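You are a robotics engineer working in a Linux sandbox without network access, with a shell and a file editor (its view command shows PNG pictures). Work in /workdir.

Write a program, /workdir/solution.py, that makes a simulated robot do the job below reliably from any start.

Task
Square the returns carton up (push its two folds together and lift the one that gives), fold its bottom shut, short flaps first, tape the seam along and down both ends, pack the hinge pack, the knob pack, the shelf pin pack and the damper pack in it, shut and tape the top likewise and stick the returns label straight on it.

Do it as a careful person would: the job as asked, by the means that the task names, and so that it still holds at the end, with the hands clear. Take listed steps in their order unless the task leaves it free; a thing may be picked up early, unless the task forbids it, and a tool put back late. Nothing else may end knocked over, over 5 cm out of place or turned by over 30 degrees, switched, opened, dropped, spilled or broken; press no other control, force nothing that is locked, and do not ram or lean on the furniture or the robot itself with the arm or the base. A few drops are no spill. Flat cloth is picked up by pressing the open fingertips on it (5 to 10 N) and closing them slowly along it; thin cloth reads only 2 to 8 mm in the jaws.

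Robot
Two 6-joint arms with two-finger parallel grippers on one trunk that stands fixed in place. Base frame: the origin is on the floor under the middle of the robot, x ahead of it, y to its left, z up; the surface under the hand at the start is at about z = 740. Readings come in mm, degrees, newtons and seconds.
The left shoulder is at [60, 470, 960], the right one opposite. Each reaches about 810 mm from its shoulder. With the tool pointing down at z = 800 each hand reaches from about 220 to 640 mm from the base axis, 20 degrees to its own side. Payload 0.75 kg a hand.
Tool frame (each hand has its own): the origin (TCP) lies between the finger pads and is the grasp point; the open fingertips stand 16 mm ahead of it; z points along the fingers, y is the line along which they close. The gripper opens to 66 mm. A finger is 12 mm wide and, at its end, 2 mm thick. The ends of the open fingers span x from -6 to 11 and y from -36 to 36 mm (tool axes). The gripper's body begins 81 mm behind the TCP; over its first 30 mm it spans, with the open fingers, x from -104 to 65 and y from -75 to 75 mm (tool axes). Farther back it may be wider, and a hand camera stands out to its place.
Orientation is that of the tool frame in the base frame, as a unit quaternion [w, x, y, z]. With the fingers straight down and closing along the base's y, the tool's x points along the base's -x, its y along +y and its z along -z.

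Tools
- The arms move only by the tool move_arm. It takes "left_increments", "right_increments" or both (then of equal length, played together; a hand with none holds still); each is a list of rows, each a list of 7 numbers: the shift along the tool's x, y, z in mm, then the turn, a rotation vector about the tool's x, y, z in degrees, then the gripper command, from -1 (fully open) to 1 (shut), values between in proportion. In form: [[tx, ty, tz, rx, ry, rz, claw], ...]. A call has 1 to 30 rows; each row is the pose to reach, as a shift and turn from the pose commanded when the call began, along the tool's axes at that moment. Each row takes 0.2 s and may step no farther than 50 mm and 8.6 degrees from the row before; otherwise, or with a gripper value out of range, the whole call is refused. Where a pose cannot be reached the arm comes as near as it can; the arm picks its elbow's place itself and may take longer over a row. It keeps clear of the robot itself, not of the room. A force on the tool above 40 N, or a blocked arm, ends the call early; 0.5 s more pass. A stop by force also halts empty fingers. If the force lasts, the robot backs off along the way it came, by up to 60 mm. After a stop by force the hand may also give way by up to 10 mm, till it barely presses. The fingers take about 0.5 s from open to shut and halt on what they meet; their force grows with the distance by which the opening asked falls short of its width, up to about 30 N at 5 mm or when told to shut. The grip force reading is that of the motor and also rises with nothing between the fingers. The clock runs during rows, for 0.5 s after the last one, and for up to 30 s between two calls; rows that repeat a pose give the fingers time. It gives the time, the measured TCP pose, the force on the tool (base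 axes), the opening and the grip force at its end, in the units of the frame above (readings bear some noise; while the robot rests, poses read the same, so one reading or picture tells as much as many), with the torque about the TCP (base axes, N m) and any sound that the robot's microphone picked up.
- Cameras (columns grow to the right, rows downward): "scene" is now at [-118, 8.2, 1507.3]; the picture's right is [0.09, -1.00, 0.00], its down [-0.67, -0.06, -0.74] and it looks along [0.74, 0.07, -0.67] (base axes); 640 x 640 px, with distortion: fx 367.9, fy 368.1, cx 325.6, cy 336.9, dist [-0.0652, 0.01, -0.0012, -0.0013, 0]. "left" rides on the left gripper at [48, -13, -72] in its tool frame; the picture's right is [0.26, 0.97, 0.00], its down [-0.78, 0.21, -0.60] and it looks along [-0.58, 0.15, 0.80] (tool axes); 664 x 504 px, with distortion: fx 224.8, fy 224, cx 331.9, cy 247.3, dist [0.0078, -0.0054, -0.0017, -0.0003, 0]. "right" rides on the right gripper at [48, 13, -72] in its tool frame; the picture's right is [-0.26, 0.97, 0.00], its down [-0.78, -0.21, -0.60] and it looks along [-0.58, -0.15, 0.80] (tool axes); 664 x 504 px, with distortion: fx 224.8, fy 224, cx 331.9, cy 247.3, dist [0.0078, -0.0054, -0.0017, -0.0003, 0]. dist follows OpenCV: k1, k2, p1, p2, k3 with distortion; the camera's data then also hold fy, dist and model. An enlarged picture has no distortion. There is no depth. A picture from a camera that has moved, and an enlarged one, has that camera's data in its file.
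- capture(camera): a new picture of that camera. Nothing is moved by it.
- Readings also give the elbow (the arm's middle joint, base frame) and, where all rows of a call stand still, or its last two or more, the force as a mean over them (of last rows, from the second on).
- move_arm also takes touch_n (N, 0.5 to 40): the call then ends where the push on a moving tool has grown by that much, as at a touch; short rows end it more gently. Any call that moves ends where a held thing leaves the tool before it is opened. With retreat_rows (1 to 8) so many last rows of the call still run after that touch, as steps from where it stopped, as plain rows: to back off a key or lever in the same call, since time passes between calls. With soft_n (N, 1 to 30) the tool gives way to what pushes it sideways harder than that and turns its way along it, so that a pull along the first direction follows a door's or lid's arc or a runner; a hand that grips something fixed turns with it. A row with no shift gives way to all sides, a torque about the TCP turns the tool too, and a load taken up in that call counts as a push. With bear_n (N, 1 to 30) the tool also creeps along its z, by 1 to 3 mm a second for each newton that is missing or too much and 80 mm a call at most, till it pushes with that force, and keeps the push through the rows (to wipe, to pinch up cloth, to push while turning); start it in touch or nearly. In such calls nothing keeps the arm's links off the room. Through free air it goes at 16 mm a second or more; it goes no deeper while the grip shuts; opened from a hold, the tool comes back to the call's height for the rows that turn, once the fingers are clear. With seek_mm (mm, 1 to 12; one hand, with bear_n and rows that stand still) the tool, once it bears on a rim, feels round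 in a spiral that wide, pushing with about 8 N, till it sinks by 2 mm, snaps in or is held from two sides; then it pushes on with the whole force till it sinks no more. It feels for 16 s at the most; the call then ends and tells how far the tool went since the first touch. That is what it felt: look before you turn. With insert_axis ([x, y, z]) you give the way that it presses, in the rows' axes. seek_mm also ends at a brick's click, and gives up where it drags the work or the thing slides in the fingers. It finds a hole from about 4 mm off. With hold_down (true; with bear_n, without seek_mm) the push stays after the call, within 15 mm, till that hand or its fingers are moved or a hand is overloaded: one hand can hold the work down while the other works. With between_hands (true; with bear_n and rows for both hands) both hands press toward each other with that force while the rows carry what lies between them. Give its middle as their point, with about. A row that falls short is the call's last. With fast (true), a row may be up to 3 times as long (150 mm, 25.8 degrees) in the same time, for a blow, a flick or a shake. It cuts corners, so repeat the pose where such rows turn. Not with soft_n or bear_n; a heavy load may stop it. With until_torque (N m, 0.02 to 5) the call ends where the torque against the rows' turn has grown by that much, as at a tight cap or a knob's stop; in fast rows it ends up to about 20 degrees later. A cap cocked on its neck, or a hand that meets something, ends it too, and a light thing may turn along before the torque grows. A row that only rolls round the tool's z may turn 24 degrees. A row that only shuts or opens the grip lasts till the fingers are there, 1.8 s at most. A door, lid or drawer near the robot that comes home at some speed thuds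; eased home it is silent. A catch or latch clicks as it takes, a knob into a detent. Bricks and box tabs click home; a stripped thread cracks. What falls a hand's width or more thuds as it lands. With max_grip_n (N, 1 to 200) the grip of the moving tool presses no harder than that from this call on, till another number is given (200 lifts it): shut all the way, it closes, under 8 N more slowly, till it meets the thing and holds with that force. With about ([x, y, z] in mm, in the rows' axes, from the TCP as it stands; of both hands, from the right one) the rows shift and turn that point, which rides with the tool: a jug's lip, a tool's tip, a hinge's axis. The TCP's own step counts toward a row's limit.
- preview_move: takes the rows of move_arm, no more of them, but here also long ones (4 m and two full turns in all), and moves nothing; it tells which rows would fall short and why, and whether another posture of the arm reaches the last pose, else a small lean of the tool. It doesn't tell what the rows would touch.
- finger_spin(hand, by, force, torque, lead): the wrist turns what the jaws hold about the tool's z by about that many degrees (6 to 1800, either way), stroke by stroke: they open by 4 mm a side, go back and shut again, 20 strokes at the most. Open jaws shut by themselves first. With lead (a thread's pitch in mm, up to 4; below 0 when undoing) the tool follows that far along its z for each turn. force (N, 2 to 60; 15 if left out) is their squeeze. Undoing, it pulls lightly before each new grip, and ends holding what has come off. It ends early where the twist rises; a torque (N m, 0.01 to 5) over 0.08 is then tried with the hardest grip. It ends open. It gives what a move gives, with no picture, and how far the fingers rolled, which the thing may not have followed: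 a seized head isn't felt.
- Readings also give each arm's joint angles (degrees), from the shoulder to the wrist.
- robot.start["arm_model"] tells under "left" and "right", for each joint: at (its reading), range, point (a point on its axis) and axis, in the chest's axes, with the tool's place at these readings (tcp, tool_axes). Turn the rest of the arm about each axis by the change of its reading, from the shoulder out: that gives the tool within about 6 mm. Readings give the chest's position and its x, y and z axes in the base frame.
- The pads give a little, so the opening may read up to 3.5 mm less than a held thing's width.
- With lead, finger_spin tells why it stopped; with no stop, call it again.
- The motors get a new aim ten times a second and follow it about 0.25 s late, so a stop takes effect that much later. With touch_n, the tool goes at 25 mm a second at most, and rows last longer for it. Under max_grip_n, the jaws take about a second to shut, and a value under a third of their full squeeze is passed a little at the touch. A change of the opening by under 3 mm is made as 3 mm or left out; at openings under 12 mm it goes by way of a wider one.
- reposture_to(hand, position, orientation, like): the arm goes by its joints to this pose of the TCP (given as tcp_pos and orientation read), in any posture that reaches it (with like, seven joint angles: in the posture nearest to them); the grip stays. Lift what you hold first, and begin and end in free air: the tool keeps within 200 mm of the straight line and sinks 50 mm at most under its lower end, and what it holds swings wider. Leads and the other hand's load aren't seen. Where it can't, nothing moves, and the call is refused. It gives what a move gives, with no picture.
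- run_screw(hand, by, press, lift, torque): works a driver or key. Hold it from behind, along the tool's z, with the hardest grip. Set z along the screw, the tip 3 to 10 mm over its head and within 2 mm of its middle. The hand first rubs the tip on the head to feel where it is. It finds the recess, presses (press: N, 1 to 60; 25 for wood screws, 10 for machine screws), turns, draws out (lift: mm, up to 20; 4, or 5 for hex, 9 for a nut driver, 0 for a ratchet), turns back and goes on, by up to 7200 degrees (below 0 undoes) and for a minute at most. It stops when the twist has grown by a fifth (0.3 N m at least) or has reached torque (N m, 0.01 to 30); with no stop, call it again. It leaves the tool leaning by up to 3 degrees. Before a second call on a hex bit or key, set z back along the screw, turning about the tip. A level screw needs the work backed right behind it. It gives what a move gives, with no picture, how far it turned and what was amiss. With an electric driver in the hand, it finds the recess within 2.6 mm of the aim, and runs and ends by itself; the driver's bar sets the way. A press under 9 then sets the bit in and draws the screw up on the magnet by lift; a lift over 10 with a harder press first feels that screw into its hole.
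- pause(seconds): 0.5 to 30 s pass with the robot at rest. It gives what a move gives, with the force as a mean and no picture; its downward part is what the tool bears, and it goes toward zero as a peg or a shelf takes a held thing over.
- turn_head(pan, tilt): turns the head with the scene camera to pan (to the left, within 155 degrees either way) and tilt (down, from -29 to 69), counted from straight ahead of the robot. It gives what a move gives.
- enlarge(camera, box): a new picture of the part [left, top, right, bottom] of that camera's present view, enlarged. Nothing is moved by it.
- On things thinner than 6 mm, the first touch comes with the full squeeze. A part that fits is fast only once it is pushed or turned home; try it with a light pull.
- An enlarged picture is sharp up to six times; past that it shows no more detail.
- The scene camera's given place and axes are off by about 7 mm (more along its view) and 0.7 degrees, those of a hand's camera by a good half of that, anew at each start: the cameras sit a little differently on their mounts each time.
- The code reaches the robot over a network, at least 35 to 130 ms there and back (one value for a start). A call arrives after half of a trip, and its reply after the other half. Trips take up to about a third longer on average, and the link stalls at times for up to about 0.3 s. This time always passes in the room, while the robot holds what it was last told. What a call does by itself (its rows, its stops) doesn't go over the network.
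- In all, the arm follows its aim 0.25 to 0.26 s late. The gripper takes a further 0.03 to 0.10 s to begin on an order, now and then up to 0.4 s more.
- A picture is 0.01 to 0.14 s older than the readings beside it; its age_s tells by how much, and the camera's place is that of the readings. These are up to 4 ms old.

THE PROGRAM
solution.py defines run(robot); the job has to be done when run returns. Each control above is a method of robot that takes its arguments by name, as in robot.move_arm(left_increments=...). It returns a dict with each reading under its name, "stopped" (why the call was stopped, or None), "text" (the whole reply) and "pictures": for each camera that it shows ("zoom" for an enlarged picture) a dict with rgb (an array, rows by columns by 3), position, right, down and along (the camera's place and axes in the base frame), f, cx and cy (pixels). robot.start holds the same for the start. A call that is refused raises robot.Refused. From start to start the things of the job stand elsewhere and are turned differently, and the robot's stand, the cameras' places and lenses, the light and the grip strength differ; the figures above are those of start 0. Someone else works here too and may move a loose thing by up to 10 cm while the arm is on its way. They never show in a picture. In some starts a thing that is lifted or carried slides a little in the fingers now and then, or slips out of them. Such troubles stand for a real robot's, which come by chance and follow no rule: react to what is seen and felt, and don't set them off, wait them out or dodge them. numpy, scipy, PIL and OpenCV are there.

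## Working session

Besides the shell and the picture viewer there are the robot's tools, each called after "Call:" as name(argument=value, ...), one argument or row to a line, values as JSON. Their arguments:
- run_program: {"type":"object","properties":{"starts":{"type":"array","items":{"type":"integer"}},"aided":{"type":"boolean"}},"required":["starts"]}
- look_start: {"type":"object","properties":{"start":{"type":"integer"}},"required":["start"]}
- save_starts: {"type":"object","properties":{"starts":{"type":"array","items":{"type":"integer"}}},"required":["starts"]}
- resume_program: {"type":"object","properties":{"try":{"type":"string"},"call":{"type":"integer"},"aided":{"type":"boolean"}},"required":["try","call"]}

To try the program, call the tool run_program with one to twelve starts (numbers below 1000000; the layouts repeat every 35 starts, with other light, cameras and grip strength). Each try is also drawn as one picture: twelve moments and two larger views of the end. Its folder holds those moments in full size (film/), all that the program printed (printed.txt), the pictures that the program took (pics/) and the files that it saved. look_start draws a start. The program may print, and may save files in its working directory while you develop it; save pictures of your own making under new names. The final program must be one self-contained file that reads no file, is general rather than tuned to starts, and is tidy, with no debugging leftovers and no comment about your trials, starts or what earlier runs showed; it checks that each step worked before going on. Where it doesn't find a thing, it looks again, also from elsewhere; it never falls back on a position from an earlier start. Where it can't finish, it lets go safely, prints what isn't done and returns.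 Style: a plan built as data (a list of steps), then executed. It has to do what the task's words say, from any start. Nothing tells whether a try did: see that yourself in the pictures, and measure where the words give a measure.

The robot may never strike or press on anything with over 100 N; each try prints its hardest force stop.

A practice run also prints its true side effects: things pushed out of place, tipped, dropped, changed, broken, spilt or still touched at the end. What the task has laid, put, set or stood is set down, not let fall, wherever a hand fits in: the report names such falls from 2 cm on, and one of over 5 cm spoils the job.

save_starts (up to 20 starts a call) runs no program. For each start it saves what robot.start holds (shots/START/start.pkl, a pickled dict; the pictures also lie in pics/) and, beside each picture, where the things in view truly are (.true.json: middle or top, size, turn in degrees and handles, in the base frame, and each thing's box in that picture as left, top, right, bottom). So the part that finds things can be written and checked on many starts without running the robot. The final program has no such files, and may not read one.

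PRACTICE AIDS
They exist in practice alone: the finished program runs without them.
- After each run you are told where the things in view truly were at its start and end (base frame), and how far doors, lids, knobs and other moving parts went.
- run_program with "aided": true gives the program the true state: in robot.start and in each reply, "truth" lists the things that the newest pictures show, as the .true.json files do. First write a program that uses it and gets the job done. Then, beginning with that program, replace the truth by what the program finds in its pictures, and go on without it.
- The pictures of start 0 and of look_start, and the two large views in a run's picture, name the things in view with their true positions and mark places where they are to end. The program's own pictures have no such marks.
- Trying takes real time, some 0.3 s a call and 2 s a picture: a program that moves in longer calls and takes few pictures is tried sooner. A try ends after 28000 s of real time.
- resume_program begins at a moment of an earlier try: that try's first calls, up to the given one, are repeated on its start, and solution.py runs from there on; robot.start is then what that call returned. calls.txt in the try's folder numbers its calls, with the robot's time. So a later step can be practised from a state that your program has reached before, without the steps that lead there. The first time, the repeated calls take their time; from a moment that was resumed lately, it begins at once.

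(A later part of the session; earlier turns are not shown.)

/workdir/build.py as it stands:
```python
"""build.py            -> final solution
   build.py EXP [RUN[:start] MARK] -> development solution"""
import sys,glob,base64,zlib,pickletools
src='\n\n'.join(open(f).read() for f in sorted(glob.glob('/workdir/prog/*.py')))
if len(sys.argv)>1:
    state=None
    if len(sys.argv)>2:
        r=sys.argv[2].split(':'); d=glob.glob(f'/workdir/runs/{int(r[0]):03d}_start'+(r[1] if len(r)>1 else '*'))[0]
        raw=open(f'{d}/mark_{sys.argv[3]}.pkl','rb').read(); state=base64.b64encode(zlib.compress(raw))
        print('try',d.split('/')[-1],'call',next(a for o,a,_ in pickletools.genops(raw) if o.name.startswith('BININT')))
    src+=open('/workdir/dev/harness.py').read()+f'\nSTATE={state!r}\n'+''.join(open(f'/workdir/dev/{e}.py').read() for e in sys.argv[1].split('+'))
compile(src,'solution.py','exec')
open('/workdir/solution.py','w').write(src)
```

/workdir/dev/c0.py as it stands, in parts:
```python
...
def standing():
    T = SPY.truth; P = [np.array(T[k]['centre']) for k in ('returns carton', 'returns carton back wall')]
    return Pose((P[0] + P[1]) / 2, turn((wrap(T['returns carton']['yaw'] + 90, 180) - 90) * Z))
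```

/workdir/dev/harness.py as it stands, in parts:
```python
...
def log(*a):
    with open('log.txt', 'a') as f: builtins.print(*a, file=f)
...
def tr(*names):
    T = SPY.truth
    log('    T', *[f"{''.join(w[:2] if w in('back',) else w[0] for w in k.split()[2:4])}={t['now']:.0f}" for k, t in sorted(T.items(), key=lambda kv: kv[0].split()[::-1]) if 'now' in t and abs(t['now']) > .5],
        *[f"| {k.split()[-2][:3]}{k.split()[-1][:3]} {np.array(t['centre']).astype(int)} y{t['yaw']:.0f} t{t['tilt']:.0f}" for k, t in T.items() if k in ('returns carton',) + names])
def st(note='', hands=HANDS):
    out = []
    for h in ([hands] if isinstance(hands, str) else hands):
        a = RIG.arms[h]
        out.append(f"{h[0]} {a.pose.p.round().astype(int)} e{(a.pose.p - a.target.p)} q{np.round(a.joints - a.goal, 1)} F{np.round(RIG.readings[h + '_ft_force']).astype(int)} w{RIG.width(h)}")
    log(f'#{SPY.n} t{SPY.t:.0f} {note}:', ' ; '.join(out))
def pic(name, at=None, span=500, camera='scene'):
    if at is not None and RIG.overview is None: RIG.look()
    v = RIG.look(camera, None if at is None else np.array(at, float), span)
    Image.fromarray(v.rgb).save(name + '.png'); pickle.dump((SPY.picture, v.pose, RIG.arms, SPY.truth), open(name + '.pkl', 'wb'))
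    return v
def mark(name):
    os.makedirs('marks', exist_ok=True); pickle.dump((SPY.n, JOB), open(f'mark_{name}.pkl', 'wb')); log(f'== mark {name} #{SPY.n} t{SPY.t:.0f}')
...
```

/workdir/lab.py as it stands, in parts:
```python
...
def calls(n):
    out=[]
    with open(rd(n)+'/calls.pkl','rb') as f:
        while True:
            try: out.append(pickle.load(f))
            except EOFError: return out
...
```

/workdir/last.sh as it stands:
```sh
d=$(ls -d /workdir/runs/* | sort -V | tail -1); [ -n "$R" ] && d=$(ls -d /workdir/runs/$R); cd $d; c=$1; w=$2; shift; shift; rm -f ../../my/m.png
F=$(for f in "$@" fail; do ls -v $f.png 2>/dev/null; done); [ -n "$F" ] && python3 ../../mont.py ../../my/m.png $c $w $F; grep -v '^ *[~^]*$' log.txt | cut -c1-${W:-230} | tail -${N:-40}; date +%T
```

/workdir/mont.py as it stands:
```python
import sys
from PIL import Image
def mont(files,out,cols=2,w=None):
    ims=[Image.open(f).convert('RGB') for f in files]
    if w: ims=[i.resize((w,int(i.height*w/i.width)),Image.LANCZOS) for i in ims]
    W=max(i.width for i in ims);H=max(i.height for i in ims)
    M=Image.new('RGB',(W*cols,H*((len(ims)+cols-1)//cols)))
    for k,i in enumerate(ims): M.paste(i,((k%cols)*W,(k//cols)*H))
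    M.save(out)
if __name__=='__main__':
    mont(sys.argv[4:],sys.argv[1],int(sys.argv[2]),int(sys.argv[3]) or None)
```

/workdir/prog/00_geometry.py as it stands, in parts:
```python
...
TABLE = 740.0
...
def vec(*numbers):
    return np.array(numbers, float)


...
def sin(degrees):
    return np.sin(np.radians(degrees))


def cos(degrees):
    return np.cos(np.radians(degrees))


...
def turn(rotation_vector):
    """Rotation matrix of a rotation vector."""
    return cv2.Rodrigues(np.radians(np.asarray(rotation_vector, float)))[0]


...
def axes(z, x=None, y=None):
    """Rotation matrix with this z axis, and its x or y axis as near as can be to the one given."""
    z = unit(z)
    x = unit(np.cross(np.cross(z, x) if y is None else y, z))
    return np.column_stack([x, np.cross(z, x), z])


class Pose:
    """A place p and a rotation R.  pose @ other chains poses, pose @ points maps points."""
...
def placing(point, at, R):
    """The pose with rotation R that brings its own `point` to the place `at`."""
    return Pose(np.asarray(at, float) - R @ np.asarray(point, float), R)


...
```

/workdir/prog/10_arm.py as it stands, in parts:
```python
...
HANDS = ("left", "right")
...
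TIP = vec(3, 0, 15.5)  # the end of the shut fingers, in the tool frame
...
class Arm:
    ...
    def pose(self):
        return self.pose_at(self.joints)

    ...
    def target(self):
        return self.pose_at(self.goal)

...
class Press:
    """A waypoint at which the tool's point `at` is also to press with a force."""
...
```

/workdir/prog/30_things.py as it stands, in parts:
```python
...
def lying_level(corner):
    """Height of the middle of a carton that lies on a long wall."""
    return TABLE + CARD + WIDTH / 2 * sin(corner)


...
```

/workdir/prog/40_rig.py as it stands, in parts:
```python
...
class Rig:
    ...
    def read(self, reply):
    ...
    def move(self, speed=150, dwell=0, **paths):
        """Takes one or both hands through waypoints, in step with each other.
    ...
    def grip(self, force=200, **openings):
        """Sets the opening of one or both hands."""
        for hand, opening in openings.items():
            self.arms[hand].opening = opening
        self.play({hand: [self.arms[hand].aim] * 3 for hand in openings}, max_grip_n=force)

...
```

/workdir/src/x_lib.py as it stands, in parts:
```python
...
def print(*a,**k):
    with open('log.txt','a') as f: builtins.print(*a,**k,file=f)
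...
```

Call:
run_program(
  starts=[0],
  aided=true,
)

```text
start 0: the program ran to its end; ended at 61 s after 34 calls; force stops 0; side effects: returns carton back is still touched; picture: runs/030_start0/film.png
truly, at the start (base frame, mm): returns carton middle [450.0, -65.0, 742.0], turned -90.0 degrees; hinge pack middle [348.0, 120.0, 759.0], turned -171.0 degrees; returns carton inside top [405.0, -65.0, 828.0], turned -90.0 degrees; knob pack middle [331.0, 227.0, 758.0], turned 142.0 degrees; shelf pin pack middle [495.0, 147.0, 755.0], turned -100.0 degrees; damper pack middle [528.0, 309.0, 756.0], turned 36.0 degrees; returns label middle [595.0, 180.0, 815.0], turned -90.0 degrees; returns carton front bottom flap middle [356.0, -65.0, 742.0], turned to 0.0 degrees (shut 90.0, open 0.0); returns carton left bottom flap middle [360.0, -30.0, 749.0], turned to 0.0 degrees (shut 90.0, open 0.0); returns carton back bottom flap middle [356.0, -235.0, 752.0], turned to 0.0 degrees (shut 90.0, open 0.0); label feeder middle [621.0, 180.0, 777.0], turned -90.0 degrees; returns carton left wall middle [450.0, -30.0, 749.0], turned to 2.0 degrees (shut 90.0, open 0.0); returns carton back wall middle [450.0, -235.0, 752.0], turned to 178.0 degrees (shut 90.0, open 0.0); returns carton left top flap middle [540.0, -30.0, 749.0], turned to 0.0 degrees (shut 90.0, open 0.0); returns carton front top flap middle [544.0, -65.0, 742.0], turned to 0.0 degrees (shut 90.0, open 0.0); returns carton back top flap middle [544.0, -235.0, 752.0], turned to 0.0 degrees (shut 90.0, open 0.0)
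truly, at the end (base frame, mm): returns carton middle [442.0, -41.0, 742.0], turned -91.0 degrees; hinge pack middle [348.0, 120.0, 759.0], turned -171.0 degrees; returns carton inside top [398.0, -40.0, 828.0], turned -91.0 degrees; knob pack middle [331.0, 227.0, 758.0], turned 142.0 degrees; shelf pin pack middle [495.0, 147.0, 755.0], turned -100.0 degrees; damper pack middle [528.0, 309.0, 756.0], turned 36.0 degrees; returns label middle [595.0, 180.0, 815.0], turned -90.0 degrees; returns carton back wall middle [440.0, -211.0, 752.0], turned to 178.0 degrees (shut 90.0, open 0.0); returns carton back bottom flap middle [346.0, -209.0, 752.0], turned to 0.0 degrees (shut 90.0, open 0.0); returns carton back top flap middle [533.0, -212.0, 752.0], turned to 0.0 degrees (shut 90.0, open 0.0); returns carton left wall middle [443.0, -6.0, 749.0], turned to 2.0 degrees (shut 90.0, open 0.0); returns carton front bottom flap middle [349.0, -39.0, 742.0], turned to 0.0 degrees (shut 90.0, open 0.0); returns carton front top flap middle [536.0, -43.0, 742.0], turned to 0.0 degrees (shut 90.0, open 0.0); returns carton left bottom flap middle [353.0, -4.0, 749.0], turned to 0.0 degrees (shut 90.0, open 0.0); returns carton left top flap middle [533.0, -7.0, 749.0], turned to 0.0 degrees (shut 90.0, open 0.0); label feeder middle [621.0, 180.0, 777.0], turned -90.0 degrees
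truly, parts that move: returns carton front bottom flap turns from 90 (shut) to 0 (open) degrees: 0 at the start, 0 to 0 on the way, 0 at the end; returns carton left bottom flap turns from 90 (shut) to 0 (open) degrees: 0 at the start, 0 to 0 on the way, 0 at the end; returns carton back bottom flap turns from 90 (shut) to 0 (open) degrees: 0 at the start, 0 to 0 on the way, 0 at the end; returns carton left wall turns from 90 (shut) to 0 (open) degrees: 2 at the start, 2 to 2 on the way, 2 at the end; returns carton back wall turns from 90 (shut) to 0 (open) degrees: 178 at the start, 178 to 178 on the way, 178 at the end; returns carton left top flap turns from 90 (shut) to 0 (open) degrees: 0 at the start, 0 to 0 on the way, 0 at the end; returns carton front top flap turns from 90 (shut) to 0 (open) degrees: 0 at the start, 0 to 0 on the way, 0 at the end; returns carton back top flap turns from 90 (shut) to 0 (open) degrees: 0 at the start, 0 to 0 on the way, 0 at the end
```

```bash
cd /workdir && ./last.sh 4 350 'b[0-3]' 'c[0-3]'
```

```text
#2 t2 relaxed: l [465 301 993] e[-0.8  0.4  0. ] q[-0.   0.  -0.   0.1  0.3 -0. ] F[-4  2 -3] w66.0 ; r [ 337 -113 1016] e[0. 0. 0.] q[0. 0. 0. 0. 0. 0.] F[1 2 1] w66.0
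#3 t5 rest: l [ 371  473 1123] e[0.7 0.4 1.2] q[-0.2  0.3 -0.5  0.2  0.4 -0.2] F[5 0 2] w66.0 ; r [ 369 -470 1120] e[0.6 1.1 1.4] q[ 0.2  0.2 -0.5 -0.   0.4 -0.1] F[5 0 3] w66.0
> 20 0 low [-1.4  0.  15.2] hand [-23.9  -1.8   0.2] carton [-19.  -2.   0.] [6.2, 4.0, 2.2]
> 30 0 low [-1.4  0.  15.2] hand [21.2  9.5  0.2] carton [20. 10.  0.] [-10.0, -5.3, 17.8]
> 38 0 low [-1.4  0.  15.2] hand [-22.2  -2.5   0.4] carton [-16.  -1.   0.] [6.3, 4.4, 3.4]
> -10 0 low [ 8.   0.  15.2] hand [22.5  8.7  0.3] carton [21. 10.  0.] [-10.7, -3.9, 14.9]
> -20 0 low [ 8.   0.  15.2] hand [-22.   -4.2   0.2] carton [-16.  -3.   0.] [6.7, 3.7, 3.6]
> -30 0 low [ 8.   0.  15.2] hand [23.4 11.3  0.2] carton [23. 14.  0.] [-7.0, -2.5, 14.5]
> -38 0 low [ 8.   0.  15.2] hand [-23.3  -4.2  -0.9] carton [-18.   0.   0.] [5.2, 2.9, 1.7]
Traceback (most recent call last):
  File "solution.py", line 865, in run
    try: experiment(JOB, RIG)
  File "solution.py", line 905, in experiment
    rig.move(right=rig.right.pose + 35 * Z)
  File "solution.py", line 852, in _checked_move
    out = _move(s, *a, **k); (c, r), (d, e) = s.left.balls(s.left.goal), s.right.balls(s.right.goal)
  File "solution.py", line 629, in move
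    legs = {hand: self.leg(self.arms[hand], states[hand][-1], path[min(k, len(path) - 1)])
  File "solution.py", line 844, in _checked_leg
    way = _leg(arm, state, waypoint); c, r = arm.balls(way[:, :6])
  File "solution.py", line 650, in leg
    way = arm.track(state[:6], [waypoint.pose if isinstance(waypoint, Press) else waypoint])
  File "solution.py", line 252, in track
    raise Unreachable(f"the {self.name} wrist would have to flip on the way")
sol.Unreachable: the right wrist would have to flip on the way
    T baw=178 lw=2 | retcar [442 -41 742] y-91 t0
02:14:53
```

```bash
cd /workdir && python3 -c "
exec(open('lab.py').read())
for n,name,k,r in calls(28)[7:17]:
    T={t['name']:t for t in r.get('truth',[])}
    print(n,r.get('t'),T['returns carton left wall']['now'],*[T['returns carton'+k]['centre'] for k in (' left wall',' right wall')],r['left_tcp_pos'],r['right_tcp_pos'],r['left_gripper_width'],r['right_gripper_width'])
print(r['text'])
"; cat runs/028_start0/printed.txt | head; ls runs/028_start0 runs/028_start0/film
```

```text
60 131.5 91.5 [397.0, 57.0, 878.0] [408.0, -187.0, 877.0] [404.3, 83.2, 903.9] [415.5, -209.1, 897.3] 66.0 66.0
61 133.3 80.5 [386.0, 58.0, 876.0] [413.0, -184.0, 876.0] [400.4, 103.0, 906.6] [418.2, -229.3, 903.3] 66.0 66.0
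62 135.2 86.3 [389.0, 55.0, 876.0] [419.0, -187.0, 876.0] [399.6, 80.3, 907.5] [417.3, -209.8, 904.0] 66.0 66.0
63 136.8 86.0 [389.0, 55.0, 886.0] [420.0, -187.0, 886.0] [399.6, 80.5, 917.2] [418.0, -209.5, 913.5] 66.0 66.0
64 138.6 97.3 [413.0, 56.0, 888.0] [396.0, -187.0, 888.0] [423.0, 81.4, 919.6] [394.1, -210.6, 915.2] 66.0 66.0
65 140.5 87.1 [391.0, 56.0, 886.0] [419.0, -186.0, 886.0] [401.5, 81.8, 916.9] [417.3, -208.7, 913.4] 66.0 66.0
66 142.1 86.5 [390.0, 56.0, 877.0] [420.0, -186.0, 877.0] [401.1, 81.3, 907.7] [418.6, -208.9, 904.6] 66.0 66.0
67 143.8 81.8 [384.0, 56.0, 876.0] [423.0, -184.0, 876.0] [397.4, 99.8, 911.0] [416.5, -225.2, 906.6] 66.0 66.0
68 145.8 69.0 [365.0, 49.0, 876.0] [463.0, -174.0, 876.0] [394.6, 73.1, 911.7] [411.2, -198.5, 908.8] 66.0 66.0
69 147.5 67.8 [363.0, 48.0, 876.0] [465.0, -173.0, 876.0] [394.7, 71.8, 926.4] [409.7, -198.4, 920.9] 66.0 66.0
t: 147.5
left_tcp_pos: [394.7, 71.8, 926.4]
left_orientation: [0.374, 0.56, 0.648, -0.355]
left_ft_force: [3.3, -1.0, -2.7]
left_ft_torque: [-0.01, 0.01, -0.1]
left_gripper_width: 66.0
left_grip_force: 0.0
left_joint angles: [35.0, 21.0, 0.0, 110.5, 92.7, 42.2, -119.6]
left_elbow: [194.0, 375.8, 1218.9]
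right_tcp_pos: [409.7, -198.4, 920.9]
right_orientation: [-0.346, 0.614, -0.607, -0.368]
right_ft_force: [1.2, -0.9, -4.1]
right_ft_torque: [-0.05, -0.05, -0.16]
right_gripper_width: 66.0
right_grip_force: 0.0
right_joint angles: [15.3, 18.5, 0.0, 115.0, 75.6, 61.1, -125.0]
right_elbow: [206.1, -430.2, 1225.9]
left joints allow a turn about the tool's z of: [50.0, -290.0]
right joints allow a turn about the tool's z of: [300.0, -50.0]
chest position: [0.2, -0.1, 960.2]
chest axes: [[1.0, 0.0, 0.0], [0.0, 1.0, 0.0], [0.0, 0.0, 1.0]]
head pan, tilt: [-9.9, 52.0]
runs/028_start0:
calls.pkl
calls.txt
film
film.png
log.txt
pics
printed.txt
s.pkl
s.png
solution.py

runs/028_start0/film:
00_114s.png
01_118s.png
02_118s.png
03_125s.png
04_131s.png
05_139s.png
06_139s.png
07_148s.png
08_156s.png
09_165s.png
10_165s.png
11_174s.png
```

```bash
cd /workdir && cat > dev/f3.py <<'EOF'
def experiment(job, rig):
    pic('s'); C = standing(); e = C.R[:, 0]; rig.grip(left=66, right=66)
    def hand(s, y, z, lean, gap=0): return C @ placing(TIP, (s * (123.6 + gap + 4.5 * abs(cos(lean))), y, z), axes(-s * X * sin(lean) - Z * cos(lean), x=s * X * cos(lean) - Z * sin(lean)))
    def go(F, y, z, lean, gap=0, say=True):
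        rig.move(speed=40 if F else 100, dwell=2, left=Press(hand(-1, -y, z, lean, gap), F * e), right=Press(hand(1, y, z, lean, gap), -F * e))
        T = SPY.truth
        if F: log(lean, F, y, z, 'corner', round(180 - T['returns carton back wall']['now']), 'yaw', T['returns carton']['yaw'], 'slip', *[(T[f'returns carton {h} wall']['centre'] - rig.arms[h].pose @ TIP).round() for h in HANDS], T['returns carton']['centre'][2], rig.readings['right_ft_force'], rig.right.pose.p - rig.right.target.p)
    lean = 75
    go(0, 0, 35, lean, 20)
    for F, y, z in ((5, 0, 35), (12, 0, 35), (12, 0, 30), (12, 0, 25), (12, 0, 20), (12, 0, 15), (12, 0, 10), (12, 0, 0), (12, 0, -10), (12, 0, -20)): go(F, y, z, lean)
    z = (C.inverse @ (rig.right.pose @ TIP))[2]
    for lean in (75, 68, 60, 52, 45):
        go(5, 0, z + 10, lean); go(5, -30, z + 10, lean); go(5, 0, z + 10, lean)
EOF
python3 build.py c0+f3 23 ready && python3 dry.py
```

```text
try 023_start0 call 52
```

Call:
resume_program(
  try="023_start0",
  call=52,
  aided=true,
)

```text
start 0: the program ran to its end; ended at 141 s after 16 calls; force stops 1, the hardest at 40 N; side effects: returns carton right is still touched; returns carton left is still touched; picture: runs/031_start0/film.png
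truly, at the start (base frame, mm): returns carton middle [450.0, -65.0, 742.0], turned -90.0 degrees; hinge pack middle [348.0, 120.0, 759.0], turned -171.0 degrees; returns carton inside top [405.0, -65.0, 828.0], turned -90.0 degrees; knob pack middle [331.0, 227.0, 758.0], turned 142.0 degrees; shelf pin pack middle [495.0, 147.0, 755.0], turned -100.0 degrees; damper pack middle [528.0, 309.0, 756.0], turned 36.0 degrees; returns label middle [595.0, 180.0, 815.0], turned -90.0 degrees; returns carton front bottom flap middle [356.0, -65.0, 742.0], turned to 0.0 degrees (shut 90.0, open 0.0); returns carton left bottom flap middle [360.0, -30.0, 749.0], turned to 0.0 degrees (shut 90.0, open 0.0); returns carton back bottom flap middle [356.0, -235.0, 752.0], turned to 0.0 degrees (shut 90.0, open 0.0); label feeder middle [621.0, 180.0, 777.0], turned -90.0 degrees; returns carton left wall middle [450.0, -30.0, 749.0], turned to 2.0 degrees (shut 90.0, open 0.0); returns carton back wall middle [450.0, -235.0, 752.0], turned to 178.0 degrees (shut 90.0, open 0.0); returns carton left top flap middle [540.0, -30.0, 749.0], turned to 0.0 degrees (shut 90.0, open 0.0); returns carton front top flap middle [544.0, -65.0, 742.0], turned to 0.0 degrees (shut 90.0, open 0.0); returns carton back top flap middle [544.0, -235.0, 752.0], turned to 0.0 degrees (shut 90.0, open 0.0)
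truly, at the end (base frame, mm): returns carton middle [323.0, -70.0, 876.0], turned -87.0 degrees; hinge pack middle [348.0, 120.0, 759.0], turned -171.0 degrees; knob pack middle [331.0, 227.0, 758.0], turned 142.0 degrees; shelf pin pack middle [495.0, 147.0, 755.0], turned -100.0 degrees; damper pack middle [528.0, 309.0, 756.0], turned 36.0 degrees; returns label middle [595.0, 180.0, 815.0], turned -90.0 degrees; returns carton right wall middle [417.0, -188.0, 876.0], turned to 89.6 degrees (shut 90.0, open 0.0); returns carton left wall middle [404.0, 55.0, 876.0], turned to 89.6 degrees (shut 90.0, open 0.0); returns carton left bottom flap middle [404.0, 55.0, 966.0], turned to -0.0 degrees (shut 90.0, open 0.0); returns carton right top flap middle [417.0, -188.0, 787.0], turned to -0.0 degrees (shut 90.0, open 0.0); returns carton right bottom flap middle [417.0, -188.0, 966.0], turned to -0.0 degrees (shut 90.0, open 0.0); returns carton left top flap middle [404.0, 55.0, 787.0], turned to -0.0 degrees (shut 90.0, open 0.0); returns carton back wall middle [497.0, -62.0, 876.0], turned to 90.4 degrees (shut 90.0, open 0.0); returns carton front bottom flap middle [324.0, -70.0, 970.0], turned to 0.4 degrees (shut 90.0, open 0.0); returns carton front top flap middle [322.0, -71.0, 783.0], turned to -1.4 degrees (shut 90.0, open 0.0); returns carton back top flap middle [496.0, -62.0, 783.0], turned to 1.4 degrees (shut 90.0, open 0.0)
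truly, parts that move: returns carton front bottom flap turns from 90 (shut) to 0 (open) degrees: 0 at the start, 0 to 0.4 on the way, 0.4 at the end; returns carton left bottom flap turns from 90 (shut) to 0 (open) degrees: 0 at the start, 0 to 0 on the way, -0 at the end; returns carton back bottom flap turns from 90 (shut) to 0 (open) degrees: 0 at the start, 0 to 0.2 on the way, 0.2 at the end; returns carton left wall turns from 90 (shut) to 0 (open) degrees: 2 at the start, 2 to 90.9 on the way, 89.6 at the end; returns carton back wall turns from 90 (shut) to 0 (open) degrees: 178 at the start, 89.2 to 178 on the way, 90.4 at the end; returns carton left top flap turns from 90 (shut) to 0 (open) degrees: 0 at the start, 0 to 0 on the way, -0 at the end; returns carton front top flap turns from 90 (shut) to 0 (open) degrees: 0 at the start, -1.4 to 0 on the way, -1.4 at the end; returns carton back top flap turns from 90 (shut) to 0 (open) degrees: 0 at the start, 0 to 1.4 on the way, 1.4 at the end
```

```bash
cd /workdir && ./last.sh 4 350 'b[0-3]' 'c[0-3]'
```

```text
75 5 0 35 corner 90 yaw -87.0 slip [  8.  -3. -35.] [  1.   3. -35.] 876.0 [-3.2, -9.0, 2.1] [ 0.4 -0.9 -0.2]
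75 12 0 35 corner 90 yaw -87.0 slip [  8.  -3. -35.] [  1.   3. -35.] 876.0 [-2.7, -17.4, 2.2] [ 0.9 -0.7 -0.1]
75 12 0 30 corner 90 yaw -87.0 slip [  8.  -3. -35.] [  0.   3. -34.] 876.0 [-1.7, -19.2, 8.1] [ 2.4 -0.6  4.4]
75 12 0 25 corner 90 yaw -87.0 slip [  8.  -3. -35.] [  0.   3. -34.] 876.0 [-2.5, -19.0, 13.4] [ 4.2 -0.9  8.9]
75 12 0 20 corner 91 yaw -87.0 slip [  8.  -3. -35.] [  1.   3. -31.] 876.0 [1.6, -14.4, 10.0] [ 4.3 -1.2 10.3]
75 12 0 15 corner 91 yaw -87.0 slip [  7.  -3. -34.] [  2.   3. -25.] 876.0 [-1.0, -15.6, 10.3] [ 4.5 -1.4  9.8]
75 12 0 10 corner 91 yaw -87.0 slip [  7.  -3. -34.] [  2.   4. -21.] 876.0 [0.5, -14.9, 10.4] [ 4.8 -1.8 10.3]
75 12 0 0 corner 90 yaw -87.0 slip [  7.  -3. -15.] [ 3.  2. -9.] 876.0 [-3.3, -17.6, 13.1] [ 4.9 -1.4  8.9]
75 12 0 -10 corner 91 yaw -87.0 slip [  6.  -3. -14.] [3. 2. 1.] 876.0 [-1.0, -15.4, 11.1] [ 4.5 -1.7  8.7]
#65 move_arm: stopped in row 4 (left hand): the force on the tool passed its limit at 40 N (the readings are from after the stop); the commanded pose is now the measured one
k (most recent call last):
  File "solution.py", line 865, in run
    try: experiment(JOB, RIG)
  File "solution.py", line 902, in experiment
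    for F, y, z in ((5, 0, 35), (12, 0, 35), (12, 0, 30), (12, 0, 25), (12, 0, 20), (12, 0, 15), (12, 0, 10), (12, 0, 0), (12, 0, -10), (12, 0, -20)): go(F, y, z, lean)
  File "solution.py", line 897, in go
    rig.move(speed=40 if F else 100, dwell=2, left=Press(hand(-1, -y, z, lean, gap), F * e), right=Press(hand(1, y, z, lean, gap), -F * e))
  File "solution.py", line 852, in _checked_move
    out = _move(s, *a, **k); (c, r), (d, e) = s.left.balls(s.left.goal), s.right.balls(s.right.goal)
  File "solution.py", line 642, in move
    self.play({hand: aims + aims[-1:] * dwell * (k == calls - 1) for hand, aims in rows.items()})
  File "solution.py", line 619, in play
    raise Trouble(f"a move ended early ({reason})")
sol.Trouble: a move ended early (stopped in row 4 (left hand): the force on the tool passed its limit at 40 N (the readings are from after the stop); the commanded pose is now the measured one)
    T bat=1 ft=-1 baw=90 lw=90 rw=90 | retcar [323 -70 876] y-87 t90
02:19:48
```

```bash
cd /workdir && cat > dev/f3.py <<'EOF'
def experiment(job, rig):
    pic('s'); C = standing(); e = C.R[:, 0]; rig.grip(left=66, right=66)
    def hand(s, y, z, lean, gap=0): return C @ placing(TIP, (s * (123.6 + gap + 4.5 * abs(cos(lean))), y, z), axes(-s * X * sin(lean) - Z * cos(lean), x=s * X * cos(lean) - Z * sin(lean)))
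    def say(*a):
        T = SPY.truth
        log(*a, 'corner', round(180 - T['returns carton back wall']['now'], 1), 'yaw', T['returns carton']['yaw'], 'slip', *[(T[f'returns carton {h} wall']['centre'] - rig.arms[h].pose @ TIP).round() for h in HANDS], T['returns carton']['centre'][2], rig.readings['right_ft_force'])
    def go(F, y, z, lean, gap=0, speed=None):
        rig.move(speed=speed or (40 if F else 100), dwell=1, left=Press(hand(-1, -y, z, lean, gap), F * e), right=Press(hand(1, y, z, lean, gap), -F * e))
    for lean, speed in ((60, 8), (45, 8), (30, 8), (60, 20), (60, 40), (75, 40), (90, 40), (90, 80)):
        go(0, 0, 20, lean, 12); say('   free')
        go(4, 0, 20, lean, speed=speed); say(lean, speed)
        if SPY.truth['returns carton back wall']['now'] > 105: pic('b0', C.p + 50 * Z, 450); break
EOF
python3 build.py c0+f3 23 ready && python3 dry.py
```

```text
try 023_start0 call 52
```

Call:
resume_program(
  try="023_start0",
  call=52,
  aided=true,
)

```text
start 0: the program ran to its end; ended at 126 s after 5 calls; force stops 0; side effects: returns carton right is still touched; returns carton left is still touched; picture: runs/032_start0/film.png
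truly, at the start (base frame, mm): returns carton middle [450.0, -65.0, 742.0], turned -90.0 degrees; hinge pack middle [348.0, 120.0, 759.0], turned -171.0 degrees; returns carton inside top [405.0, -65.0, 828.0], turned -90.0 degrees; knob pack middle [331.0, 227.0, 758.0], turned 142.0 degrees; shelf pin pack middle [495.0, 147.0, 755.0], turned -100.0 degrees; damper pack middle [528.0, 309.0, 756.0], turned 36.0 degrees; returns label middle [595.0, 180.0, 815.0], turned -90.0 degrees; returns carton front bottom flap middle [356.0, -65.0, 742.0], turned to 0.0 degrees (shut 90.0, open 0.0); returns carton left bottom flap middle [360.0, -30.0, 749.0], turned to 0.0 degrees (shut 90.0, open 0.0); returns carton back bottom flap middle [356.0, -235.0, 752.0], turned to 0.0 degrees (shut 90.0, open 0.0); label feeder middle [621.0, 180.0, 777.0], turned -90.0 degrees; returns carton left wall middle [450.0, -30.0, 749.0], turned to 2.0 degrees (shut 90.0, open 0.0); returns carton back wall middle [450.0, -235.0, 752.0], turned to 178.0 degrees (shut 90.0, open 0.0); returns carton left top flap middle [540.0, -30.0, 749.0], turned to 0.0 degrees (shut 90.0, open 0.0); returns carton front top flap middle [544.0, -65.0, 742.0], turned to 0.0 degrees (shut 90.0, open 0.0); returns carton back top flap middle [544.0, -235.0, 752.0], turned to 0.0 degrees (shut 90.0, open 0.0)
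truly, at the end (base frame, mm): returns carton middle [337.0, -67.0, 876.0], turned -66.0 degrees; hinge pack middle [348.0, 120.0, 759.0], turned -171.0 degrees; returns carton inside top [416.0, -32.0, 921.0], turned -66.0 degrees; knob pack middle [331.0, 227.0, 758.0], turned 142.0 degrees; shelf pin pack middle [495.0, 147.0, 755.0], turned -100.0 degrees; damper pack middle [528.0, 309.0, 756.0], turned 36.0 degrees; returns label middle [595.0, 180.0, 815.0], turned -90.0 degrees; returns carton left wall middle [375.0, 49.0, 876.0], turned to 68.0 degrees (shut 90.0, open 0.0); returns carton left bottom flap middle [375.0, 49.0, 966.0], turned to -0.0 degrees (shut 90.0, open 0.0); returns carton right wall middle [472.0, -175.0, 876.0], turned to 68.0 degrees (shut 90.0, open 0.0); returns carton right bottom flap middle [472.0, -175.0, 966.0], turned to -0.0 degrees (shut 90.0, open 0.0); returns carton left top flap middle [375.0, 49.0, 787.0], turned to -0.0 degrees (shut 90.0, open 0.0); returns carton right top flap middle [472.0, -175.0, 787.0], turned to -0.0 degrees (shut 90.0, open 0.0); returns carton front bottom flap middle [337.0, -66.0, 970.0], turned to 0.4 degrees (shut 90.0, open 0.0); returns carton back wall middle [510.0, -60.0, 876.0], turned to 112.0 degrees (shut 90.0, open 0.0); returns carton back bottom flap middle [510.0, -60.0, 970.0], turned to 0.2 degrees (shut 90.0, open 0.0)
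truly, parts that move: returns carton front bottom flap turns from 90 (shut) to 0 (open) degrees: 0 at the start, 0 to 0.4 on the way, 0.4 at the end; returns carton left bottom flap turns from 90 (shut) to 0 (open) degrees: 0 at the start, 0 to 0 on the way, -0 at the end; returns carton back bottom flap turns from 90 (shut) to 0 (open) degrees: 0 at the start, 0 to 0.2 on the way, 0.2 at the end; returns carton left wall turns from 90 (shut) to 0 (open) degrees: 2 at the start, 2 to 80 on the way, 68 at the end; returns carton back wall turns from 90 (shut) to 0 (open) degrees: 178 at the start, 100 to 178 on the way, 112 at the end; returns carton left top flap turns from 90 (shut) to 0 (open) degrees: 0 at the start, 0 to 0 on the way, -0 at the end; returns carton front top flap turns from 90 (shut) to 0 (open) degrees: 0 at the start, 0 to 0 on the way, 0 at the end; returns carton back top flap turns from 90 (shut) to 0 (open) degrees: 0 at the start, 0 to 0 on the way, 0 at the end
```

```bash
cd /workdir && ./last.sh 4 600 'b[0-3]' 'c[0-3]'
```

```text
   free corner 80.0 yaw -86.0 slip [  0. -18. -19.] [ -2.  18. -21.] 876.0 [1.1, -0.1, 2.4]
60 8 corner 68.0 yaw -66.0 slip [ -9.  -6. -20.] [ 69.   8. -21.] 876.0 [-3.7, -2.6, 1.4]
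02:24:58
```

```bash
cd /workdir && cat > dev/f5.py <<'EOF'
def experiment(job, rig):
    pic('s')
    c = SPY.truth['returns carton']; e = turn(c['yaw'] * Z) @ X; f = np.cross(Z, e)
    C = Pose(vec(*c['centre'][:2], lying_level(90)), axes(-f, x=e))
    def hand(C, s, a=0, gap=0, r=48, y=0):
        b = min(a, 78)
        return C @ placing(TIP, (s * (120 - r * sin(a) + (3.6 + gap) * cos(a)), y, 46.9 + r * cos(a) + (3.6 + gap) * sin(a)), axes(-s * X * cos(b) - Z * sin(b), x=Z * cos(b) - s * X * sin(b)))
    def push(C, s, a, F): return Press(hand(C, s, a), F * C.R @ vec(-s * cos(a), 0, -sin(a)))
    rig.grip(right=0)
    rig.move(left=rig.left.target - 20 * e + 60 * Z); rig.grip(left=66); rig.move(left=hand(C, -1, 0, 20, y=26)); tr()
    rig.move(right=[placing(TIP, C @ vec(126, 68, 10), axes(-e - Z, x=-f)), hand(C, 1, r=-37, y=26)]); rig.grip(right=66); tr()
    C = C + 26 * Z
    rig.move(speed=60, right=hand(C, 1, 0, 2)); tr(); pic('b0', C.p, 550)
    def carry(Cs, **k): rig.move(left=[push(c, -1, 7, 5) for c in Cs], right=[push(c, 1, 7, 5) for c in Cs], **k)
    rig.move(speed=50, left=hand(C, -1)); carry([C], dwell=2); st('clamp'); tr(); mark('clamp')
    Cs = [Pose(vec(*(C.p[:2] + vec(-55, 10) * a / 90), TABLE + 88.6 * cos(a) + 137 * sin(a) + 8), turn(-a * e) @ C.R) @ Pose(26 * Y) for a in range(0, 91, 10)]
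    carry(Cs[:5], speed=100); st('half'); tr(); pic('b1', C.p, 550)
    carry(Cs[5:], speed=100); U = Cs[-1] - 8 * Z; carry([U], speed=40); st('down'); tr(); pic('b2', C.p, 550); job.U = U; mark('held')
    for A in ([15, 25], [35, 45], [55, 65]):
        rig.move(speed=70, left=[push(U, -1, a, 7) for a in A], right=[push(U, 1, a, 7) for a in A]); st(A[-1]); tr()
    A = (45, 20); rig.move(left=[hand(U, -1, a) for a in A], right=[hand(U, 1, a) for a in A]); tr(); mark('creased')
    a0 = 20
    for k, top in enumerate((90, 105, 120, 135, 150)):
        U = standing(); A = np.linspace(a0, top, 6)
        rig.move(left=hand(U, -1, a0), right=hand(U, 1, a0))
        rig.move(speed=70, dwell=1, left=[push(U, -1, a, 5 * (a > a0 + 20)) for a in A], right=[push(U, 1, a, 5 * (a > a0 + 20)) for a in A]); st(top); tr(); pic(f'c{k}', U.p + 50 * Z, 500)
        reached = SPY.truth['returns carton right bottom flap']['now']
        a0 = top * .4; A = np.linspace(top, a0, 5)
        rig.move(speed=70, left=[hand(U, -1, a) for a in A], right=[hand(U, 1, a) for a in A]); tr(); mark(f'k{k}')
        if reached < top - 12: break
EOF
python3 build.py c0+f5 19 square && python3 dry.py
```

```text
try 019_start0 call 29
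```

Call:
resume_program(
  try="019_start0",
  call=29,
  aided=true,
)

```text
start 0: the program ran to its end; ended at 142 s after 40 calls; force stops 0; side effects: none; picture: runs/033_start0/film.png
truly, at the start (base frame, mm): returns carton middle [450.0, -65.0, 742.0], turned -90.0 degrees; hinge pack middle [348.0, 120.0, 759.0], turned -171.0 degrees; returns carton inside top [405.0, -65.0, 828.0], turned -90.0 degrees; knob pack middle [331.0, 227.0, 758.0], turned 142.0 degrees; shelf pin pack middle [495.0, 147.0, 755.0], turned -100.0 degrees; damper pack middle [528.0, 309.0, 756.0], turned 36.0 degrees; returns label middle [595.0, 180.0, 815.0], turned -90.0 degrees; returns carton front bottom flap middle [356.0, -65.0, 742.0], turned to 0.0 degrees (shut 90.0, open 0.0); returns carton left bottom flap middle [360.0, -30.0, 749.0], turned to 0.0 degrees (shut 90.0, open 0.0); returns carton back bottom flap middle [356.0, -235.0, 752.0], turned to 0.0 degrees (shut 90.0, open 0.0); label feeder middle [621.0, 180.0, 777.0], turned -90.0 degrees; returns carton left wall middle [450.0, -30.0, 749.0], turned to 2.0 degrees (shut 90.0, open 0.0); returns carton back wall middle [450.0, -235.0, 752.0], turned to 178.0 degrees (shut 90.0, open 0.0); returns carton left top flap middle [540.0, -30.0, 749.0], turned to 0.0 degrees (shut 90.0, open 0.0); returns carton front top flap middle [544.0, -65.0, 742.0], turned to 0.0 degrees (shut 90.0, open 0.0); returns carton back top flap middle [544.0, -235.0, 752.0], turned to 0.0 degrees (shut 90.0, open 0.0)
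truly, at the end (base frame, mm): returns carton middle [331.0, -61.0, 876.0], turned -81.0 degrees; hinge pack middle [349.0, 114.0, 759.0], turned -175.0 degrees; returns carton inside top [416.0, -48.0, 921.0], turned -81.0 degrees; knob pack middle [331.0, 227.0, 758.0], turned 142.0 degrees; shelf pin pack middle [495.0, 147.0, 755.0], turned -100.0 degrees; damper pack middle [528.0, 309.0, 756.0], turned 36.0 degrees; returns label middle [595.0, 180.0, 815.0], turned -90.0 degrees; returns carton left bottom flap middle [404.0, 27.0, 918.0], turned to 96.3 degrees (shut 90.0, open 0.0); returns carton right bottom flap middle [430.0, -129.0, 918.0], turned to 97.0 degrees (shut 90.0, open 0.0); returns carton left wall middle [399.0, 69.0, 876.0], turned to 87.7 degrees (shut 90.0, open 0.0); returns carton right wall middle [435.0, -172.0, 876.0], turned to 87.7 degrees (shut 90.0, open 0.0); returns carton back bottom flap middle [504.0, -41.0, 970.0], turned to -1.5 degrees (shut 90.0, open 0.0); returns carton front bottom flap middle [329.0, -61.0, 970.0], turned to -1.5 degrees (shut 90.0, open 0.0); returns carton back wall middle [503.0, -42.0, 876.0], turned to 92.3 degrees (shut 90.0, open 0.0); returns carton left top flap middle [399.0, 70.0, 787.0], turned to -0.2 degrees (shut 90.0, open 0.0); returns carton right top flap middle [435.0, -172.0, 787.0], turned to 0.2 degrees (shut 90.0, open 0.0)
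truly, parts that move: returns carton front bottom flap turns from 90 (shut) to 0 (open) degrees: 0 at the start, -6.7 to 1.2 on the way, -1.5 at the end; returns carton left bottom flap turns from 90 (shut) to 0 (open) degrees: 0 at the start, 0 to 148.5 on the way, 96.3 at the end; returns carton back bottom flap turns from 90 (shut) to 0 (open) degrees: 0 at the start, -3.9 to 0.2 on the way, -1.5 at the end; returns carton left wall turns from 90 (shut) to 0 (open) degrees: 2 at the start, 2 to 93.3 on the way, 87.7 at the end; returns carton back wall turns from 90 (shut) to 0 (open) degrees: 178 at the start, 86.7 to 178 on the way, 92.3 at the end; returns carton left top flap turns from 90 (shut) to 0 (open) degrees: 0 at the start, -0.2 to 0 on the way, -0.2 at the end; returns carton front top flap turns from 90 (shut) to 0 (open) degrees: 0 at the start, 0 to 0 on the way, 0 at the end; returns carton back top flap turns from 90 (shut) to 0 (open) degrees: 0 at the start, 0 to 0.1 on the way, 0.1 at the end
```

```bash
cd /workdir && ./last.sh 4 350 'b[0-3]' 'c[0-4]'
```

```text
    T baw=88 lw=92 rw=92 | retcar [451 -74 742] y-91 t0
    T baw=98 lw=82 rw=82 | retcar [452 -58 742] y-91 t0
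    T lb=3 baw=101 lw=79 rw=79 | retcar [425 -60 742] y-103 t0
#40 t90 clamp: l [364  59 853] e[ 3.8  1.2 -1.2] q[-0.3  0.3 -0.3  0.2 -0.1  0.6] F[ 4  4 -6] w66.0 ; r [ 366 -213  858] e[ 5.7 -3.4  3.2] q[-0.8 -0.4 -0.4 -0.1  0.   0.9] F[ 2 -8 -3] w66.0
    T fb=1 lb=21 baw=90 lw=90 rw=90 | retcar [425 -84 742] y-104 t1
== mark clamp #40 t90
#41 t93 half: l [375  63 980] e[ 0.3  1.4 -3.7] q[-0.2  0.3  0.2 -0.2 -0.   0.2] F[ 0  6 -5] w66.0 ; r [ 374 -207  982] e[-0.  -1.9 -2.3] q[-0.3  0.2  0.3 -0.   0.1 -0.1] F[ 0 -6 -4] w66.0
    T fb=1 lb=23 baw=90 lw=90 rw=90 | retcar [348 -77 856] y-101 t39
#44 t97 down: l [426  68 972] e[1.3 0.2 1.3] q[-0.1 -0.  -0.2 -0.  -0.  -0.1] F[1 6 3] w66.0 ; r [ 425 -201  970] e[-0.1 -1.8 -1.1] q[-0.3  0.   0.1 -0.3  0.   0.3] F[-1 -6  1] w66.0
    T fb=1 lb=25 baw=90 lw=90 rw=90 | retcar [319 -71 899] y-92 t84
== mark held #45 t97
#46 t99 25: l [420  49 971] e[-4.6 -3.2 -1.3] q[0.5 0.1 0.2 0.1 0.1 0.2] F[ 0  6 -1] w66.0 ; r [ 422 -182  971] e[-3.1  2.5 -2.1] q[ 0.4  0.2  0.4  0.4  0.1 -0.2] F[ 0 -5 -2] w66.0
    T fb=-4 lb=41 rb=15 baw=97 lw=83 rw=83 | retcar [323 -52 876] y-84 t90
#47 t101 45: l [424  37 968] e[-1.   1.  -1.7] q[-0.1 -0.   0.5  0.6  0.  -0. ] F[-7 10  6] w66.0 ; r [ 425 -172  968] e[ 0.2 -4.  -1.3] q[-0.6 -0.1  0.5  0.3  0.2  0. ] F[ 0 -7  3] w66.0
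    T bab=-1 fb=-6 lb=53 rb=29 baw=97 lw=83 rw=83 | retcar [327 -54 876] y-84 t90
#48 t103 65: l [429  25 960] e[ 4.4  4.  -0.5] q[-0.6  0.1 -0.1  0.1  0.2  0.6] F[-6 10  8] w66.0 ; r [ 425 -154  960] e[-0.1 -1.1 -0.3] q[-0.3 -0.1  0.3  0.5 -0.1  0. ] F[-2 -5  7] w66.0
    T bab=-4 fb=-7 lb=66 rb=56 baw=95 lw=85 rw=85 | retcar [329 -56 876] y-85 t90
    T bab=-2 fb=-2 lb=34 rb=27 baw=96 lw=84 rw=84 | retcar [328 -54 876] y-85 t90
== mark creased #49 t105
#51 t110 90: l [407  23 939] e[-1.1 -0.3 -2.2] q[ 0.   0.   0.4  0.2 -0.3 -0.1] F[-4  3  3] w66.0 ; r [ 424 -134  939] e[ 1.9 -2.1 -2.2] q[-0.4  0.4 -0.2  0.1  0.3 -0.3] F[-2 -2  5] w66.0
    T bab=-2 fb=-2 lb=92 rb=93 baw=92 lw=88 rw=88 | retcar [329 -61 876] y-83 t90
    T bab=-2 fb=-2 lb=51 rb=48 baw=94 lw=86 rw=86 | retcar [329 -60 876] y-82 t90
== mark k0 #53 t113
#55 t117 105: l [402  26 924] e[-2.1  1.9 -4.3] q[ 0.1  0.1  0.5 -0.2  0.2 -0.3] F[ 0 -1  8] w66.0 ; r [ 426 -135  926] e[-0.4 -2.8 -2. ] q[-0.2 -0.   0.4 -0.   0.1 -0.1] F[3 2 7] w66.0
    T bab=-2 fb=-2 lb=112 rb=110 baw=92 lw=88 rw=88 | retcar [328 -62 876] y-82 t90
    T bab=-2 fb=-2 lb=62 rb=58 baw=93 lw=87 rw=87 | retcar [328 -61 876] y-82 t90
== mark k1 #57 t120
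#59 t124 120: l [402  31 910] e[-1.2  2.5 -6.2] q[-0.   0.4  0.5 -0.1  0.1 -0.7] F[  6 -10   3] w66.0 ; r [ 426 -139  914] e[-0.1 -3.6 -2.4] q[-0.4  0.2  0.2  0.2  0.5  0.2] F[0 3 6] w66.0
    T bab=-2 fb=-2 lb=131 rb=127 baw=92 lw=88 rw=88 | retcar [329 -62 876] y-82 t90
    T bab=-2 fb=-2 lb=70 rb=76 baw=93 lw=87 rw=87 | retcar [329 -62 876] y-82 t90
== mark k2 #61 t127
#63 t131 135: l [402  37 902] e[-1.2  1.5 -3.8] q[-0.   0.1  0.4 -0.  -0.1 -0.7] F[  6 -10   1] w66.0 ; r [ 428 -146  903] e[-0.4 -4.  -3.3] q[-0.4  0.2  0.4  0.2  0.3  0.6] F[1 4 4] w66.0
    T bab=-2 fb=-2 lb=142 rb=146 baw=92 lw=88 rw=88 | retcar [330 -61 876] y-82 t90
    T bab=-2 fb=-2 lb=91 rb=93 baw=92 lw=88 rw=88 | retcar [330 -61 876] y-82 t90
== mark k3 #65 t134
#67 t138 150: l [403  44 901] e[-0.1 -1.8  3.7] q[ 0.2 -0.  -0.7 -0.2  0.6 -1.2] F[  5 -13   3] w66.0 ; r [ 429 -148  902] e[-1.3  2.3  4. ] q[ 0.2 -0.2 -0.4  0.3  0.6  1.5] F[ 6 11  7] w66.0
    T bab=-2 fb=-2 lb=148 rb=148 baw=92 lw=88 rw=88 | retcar [331 -61 876] y-82 t90
    T bab=-2 fb=-2 lb=96 rb=97 baw=92 lw=88 rw=88 | retcar [331 -61 876] y-81 t90
== mark k4 #69 t142
02:29:02
```

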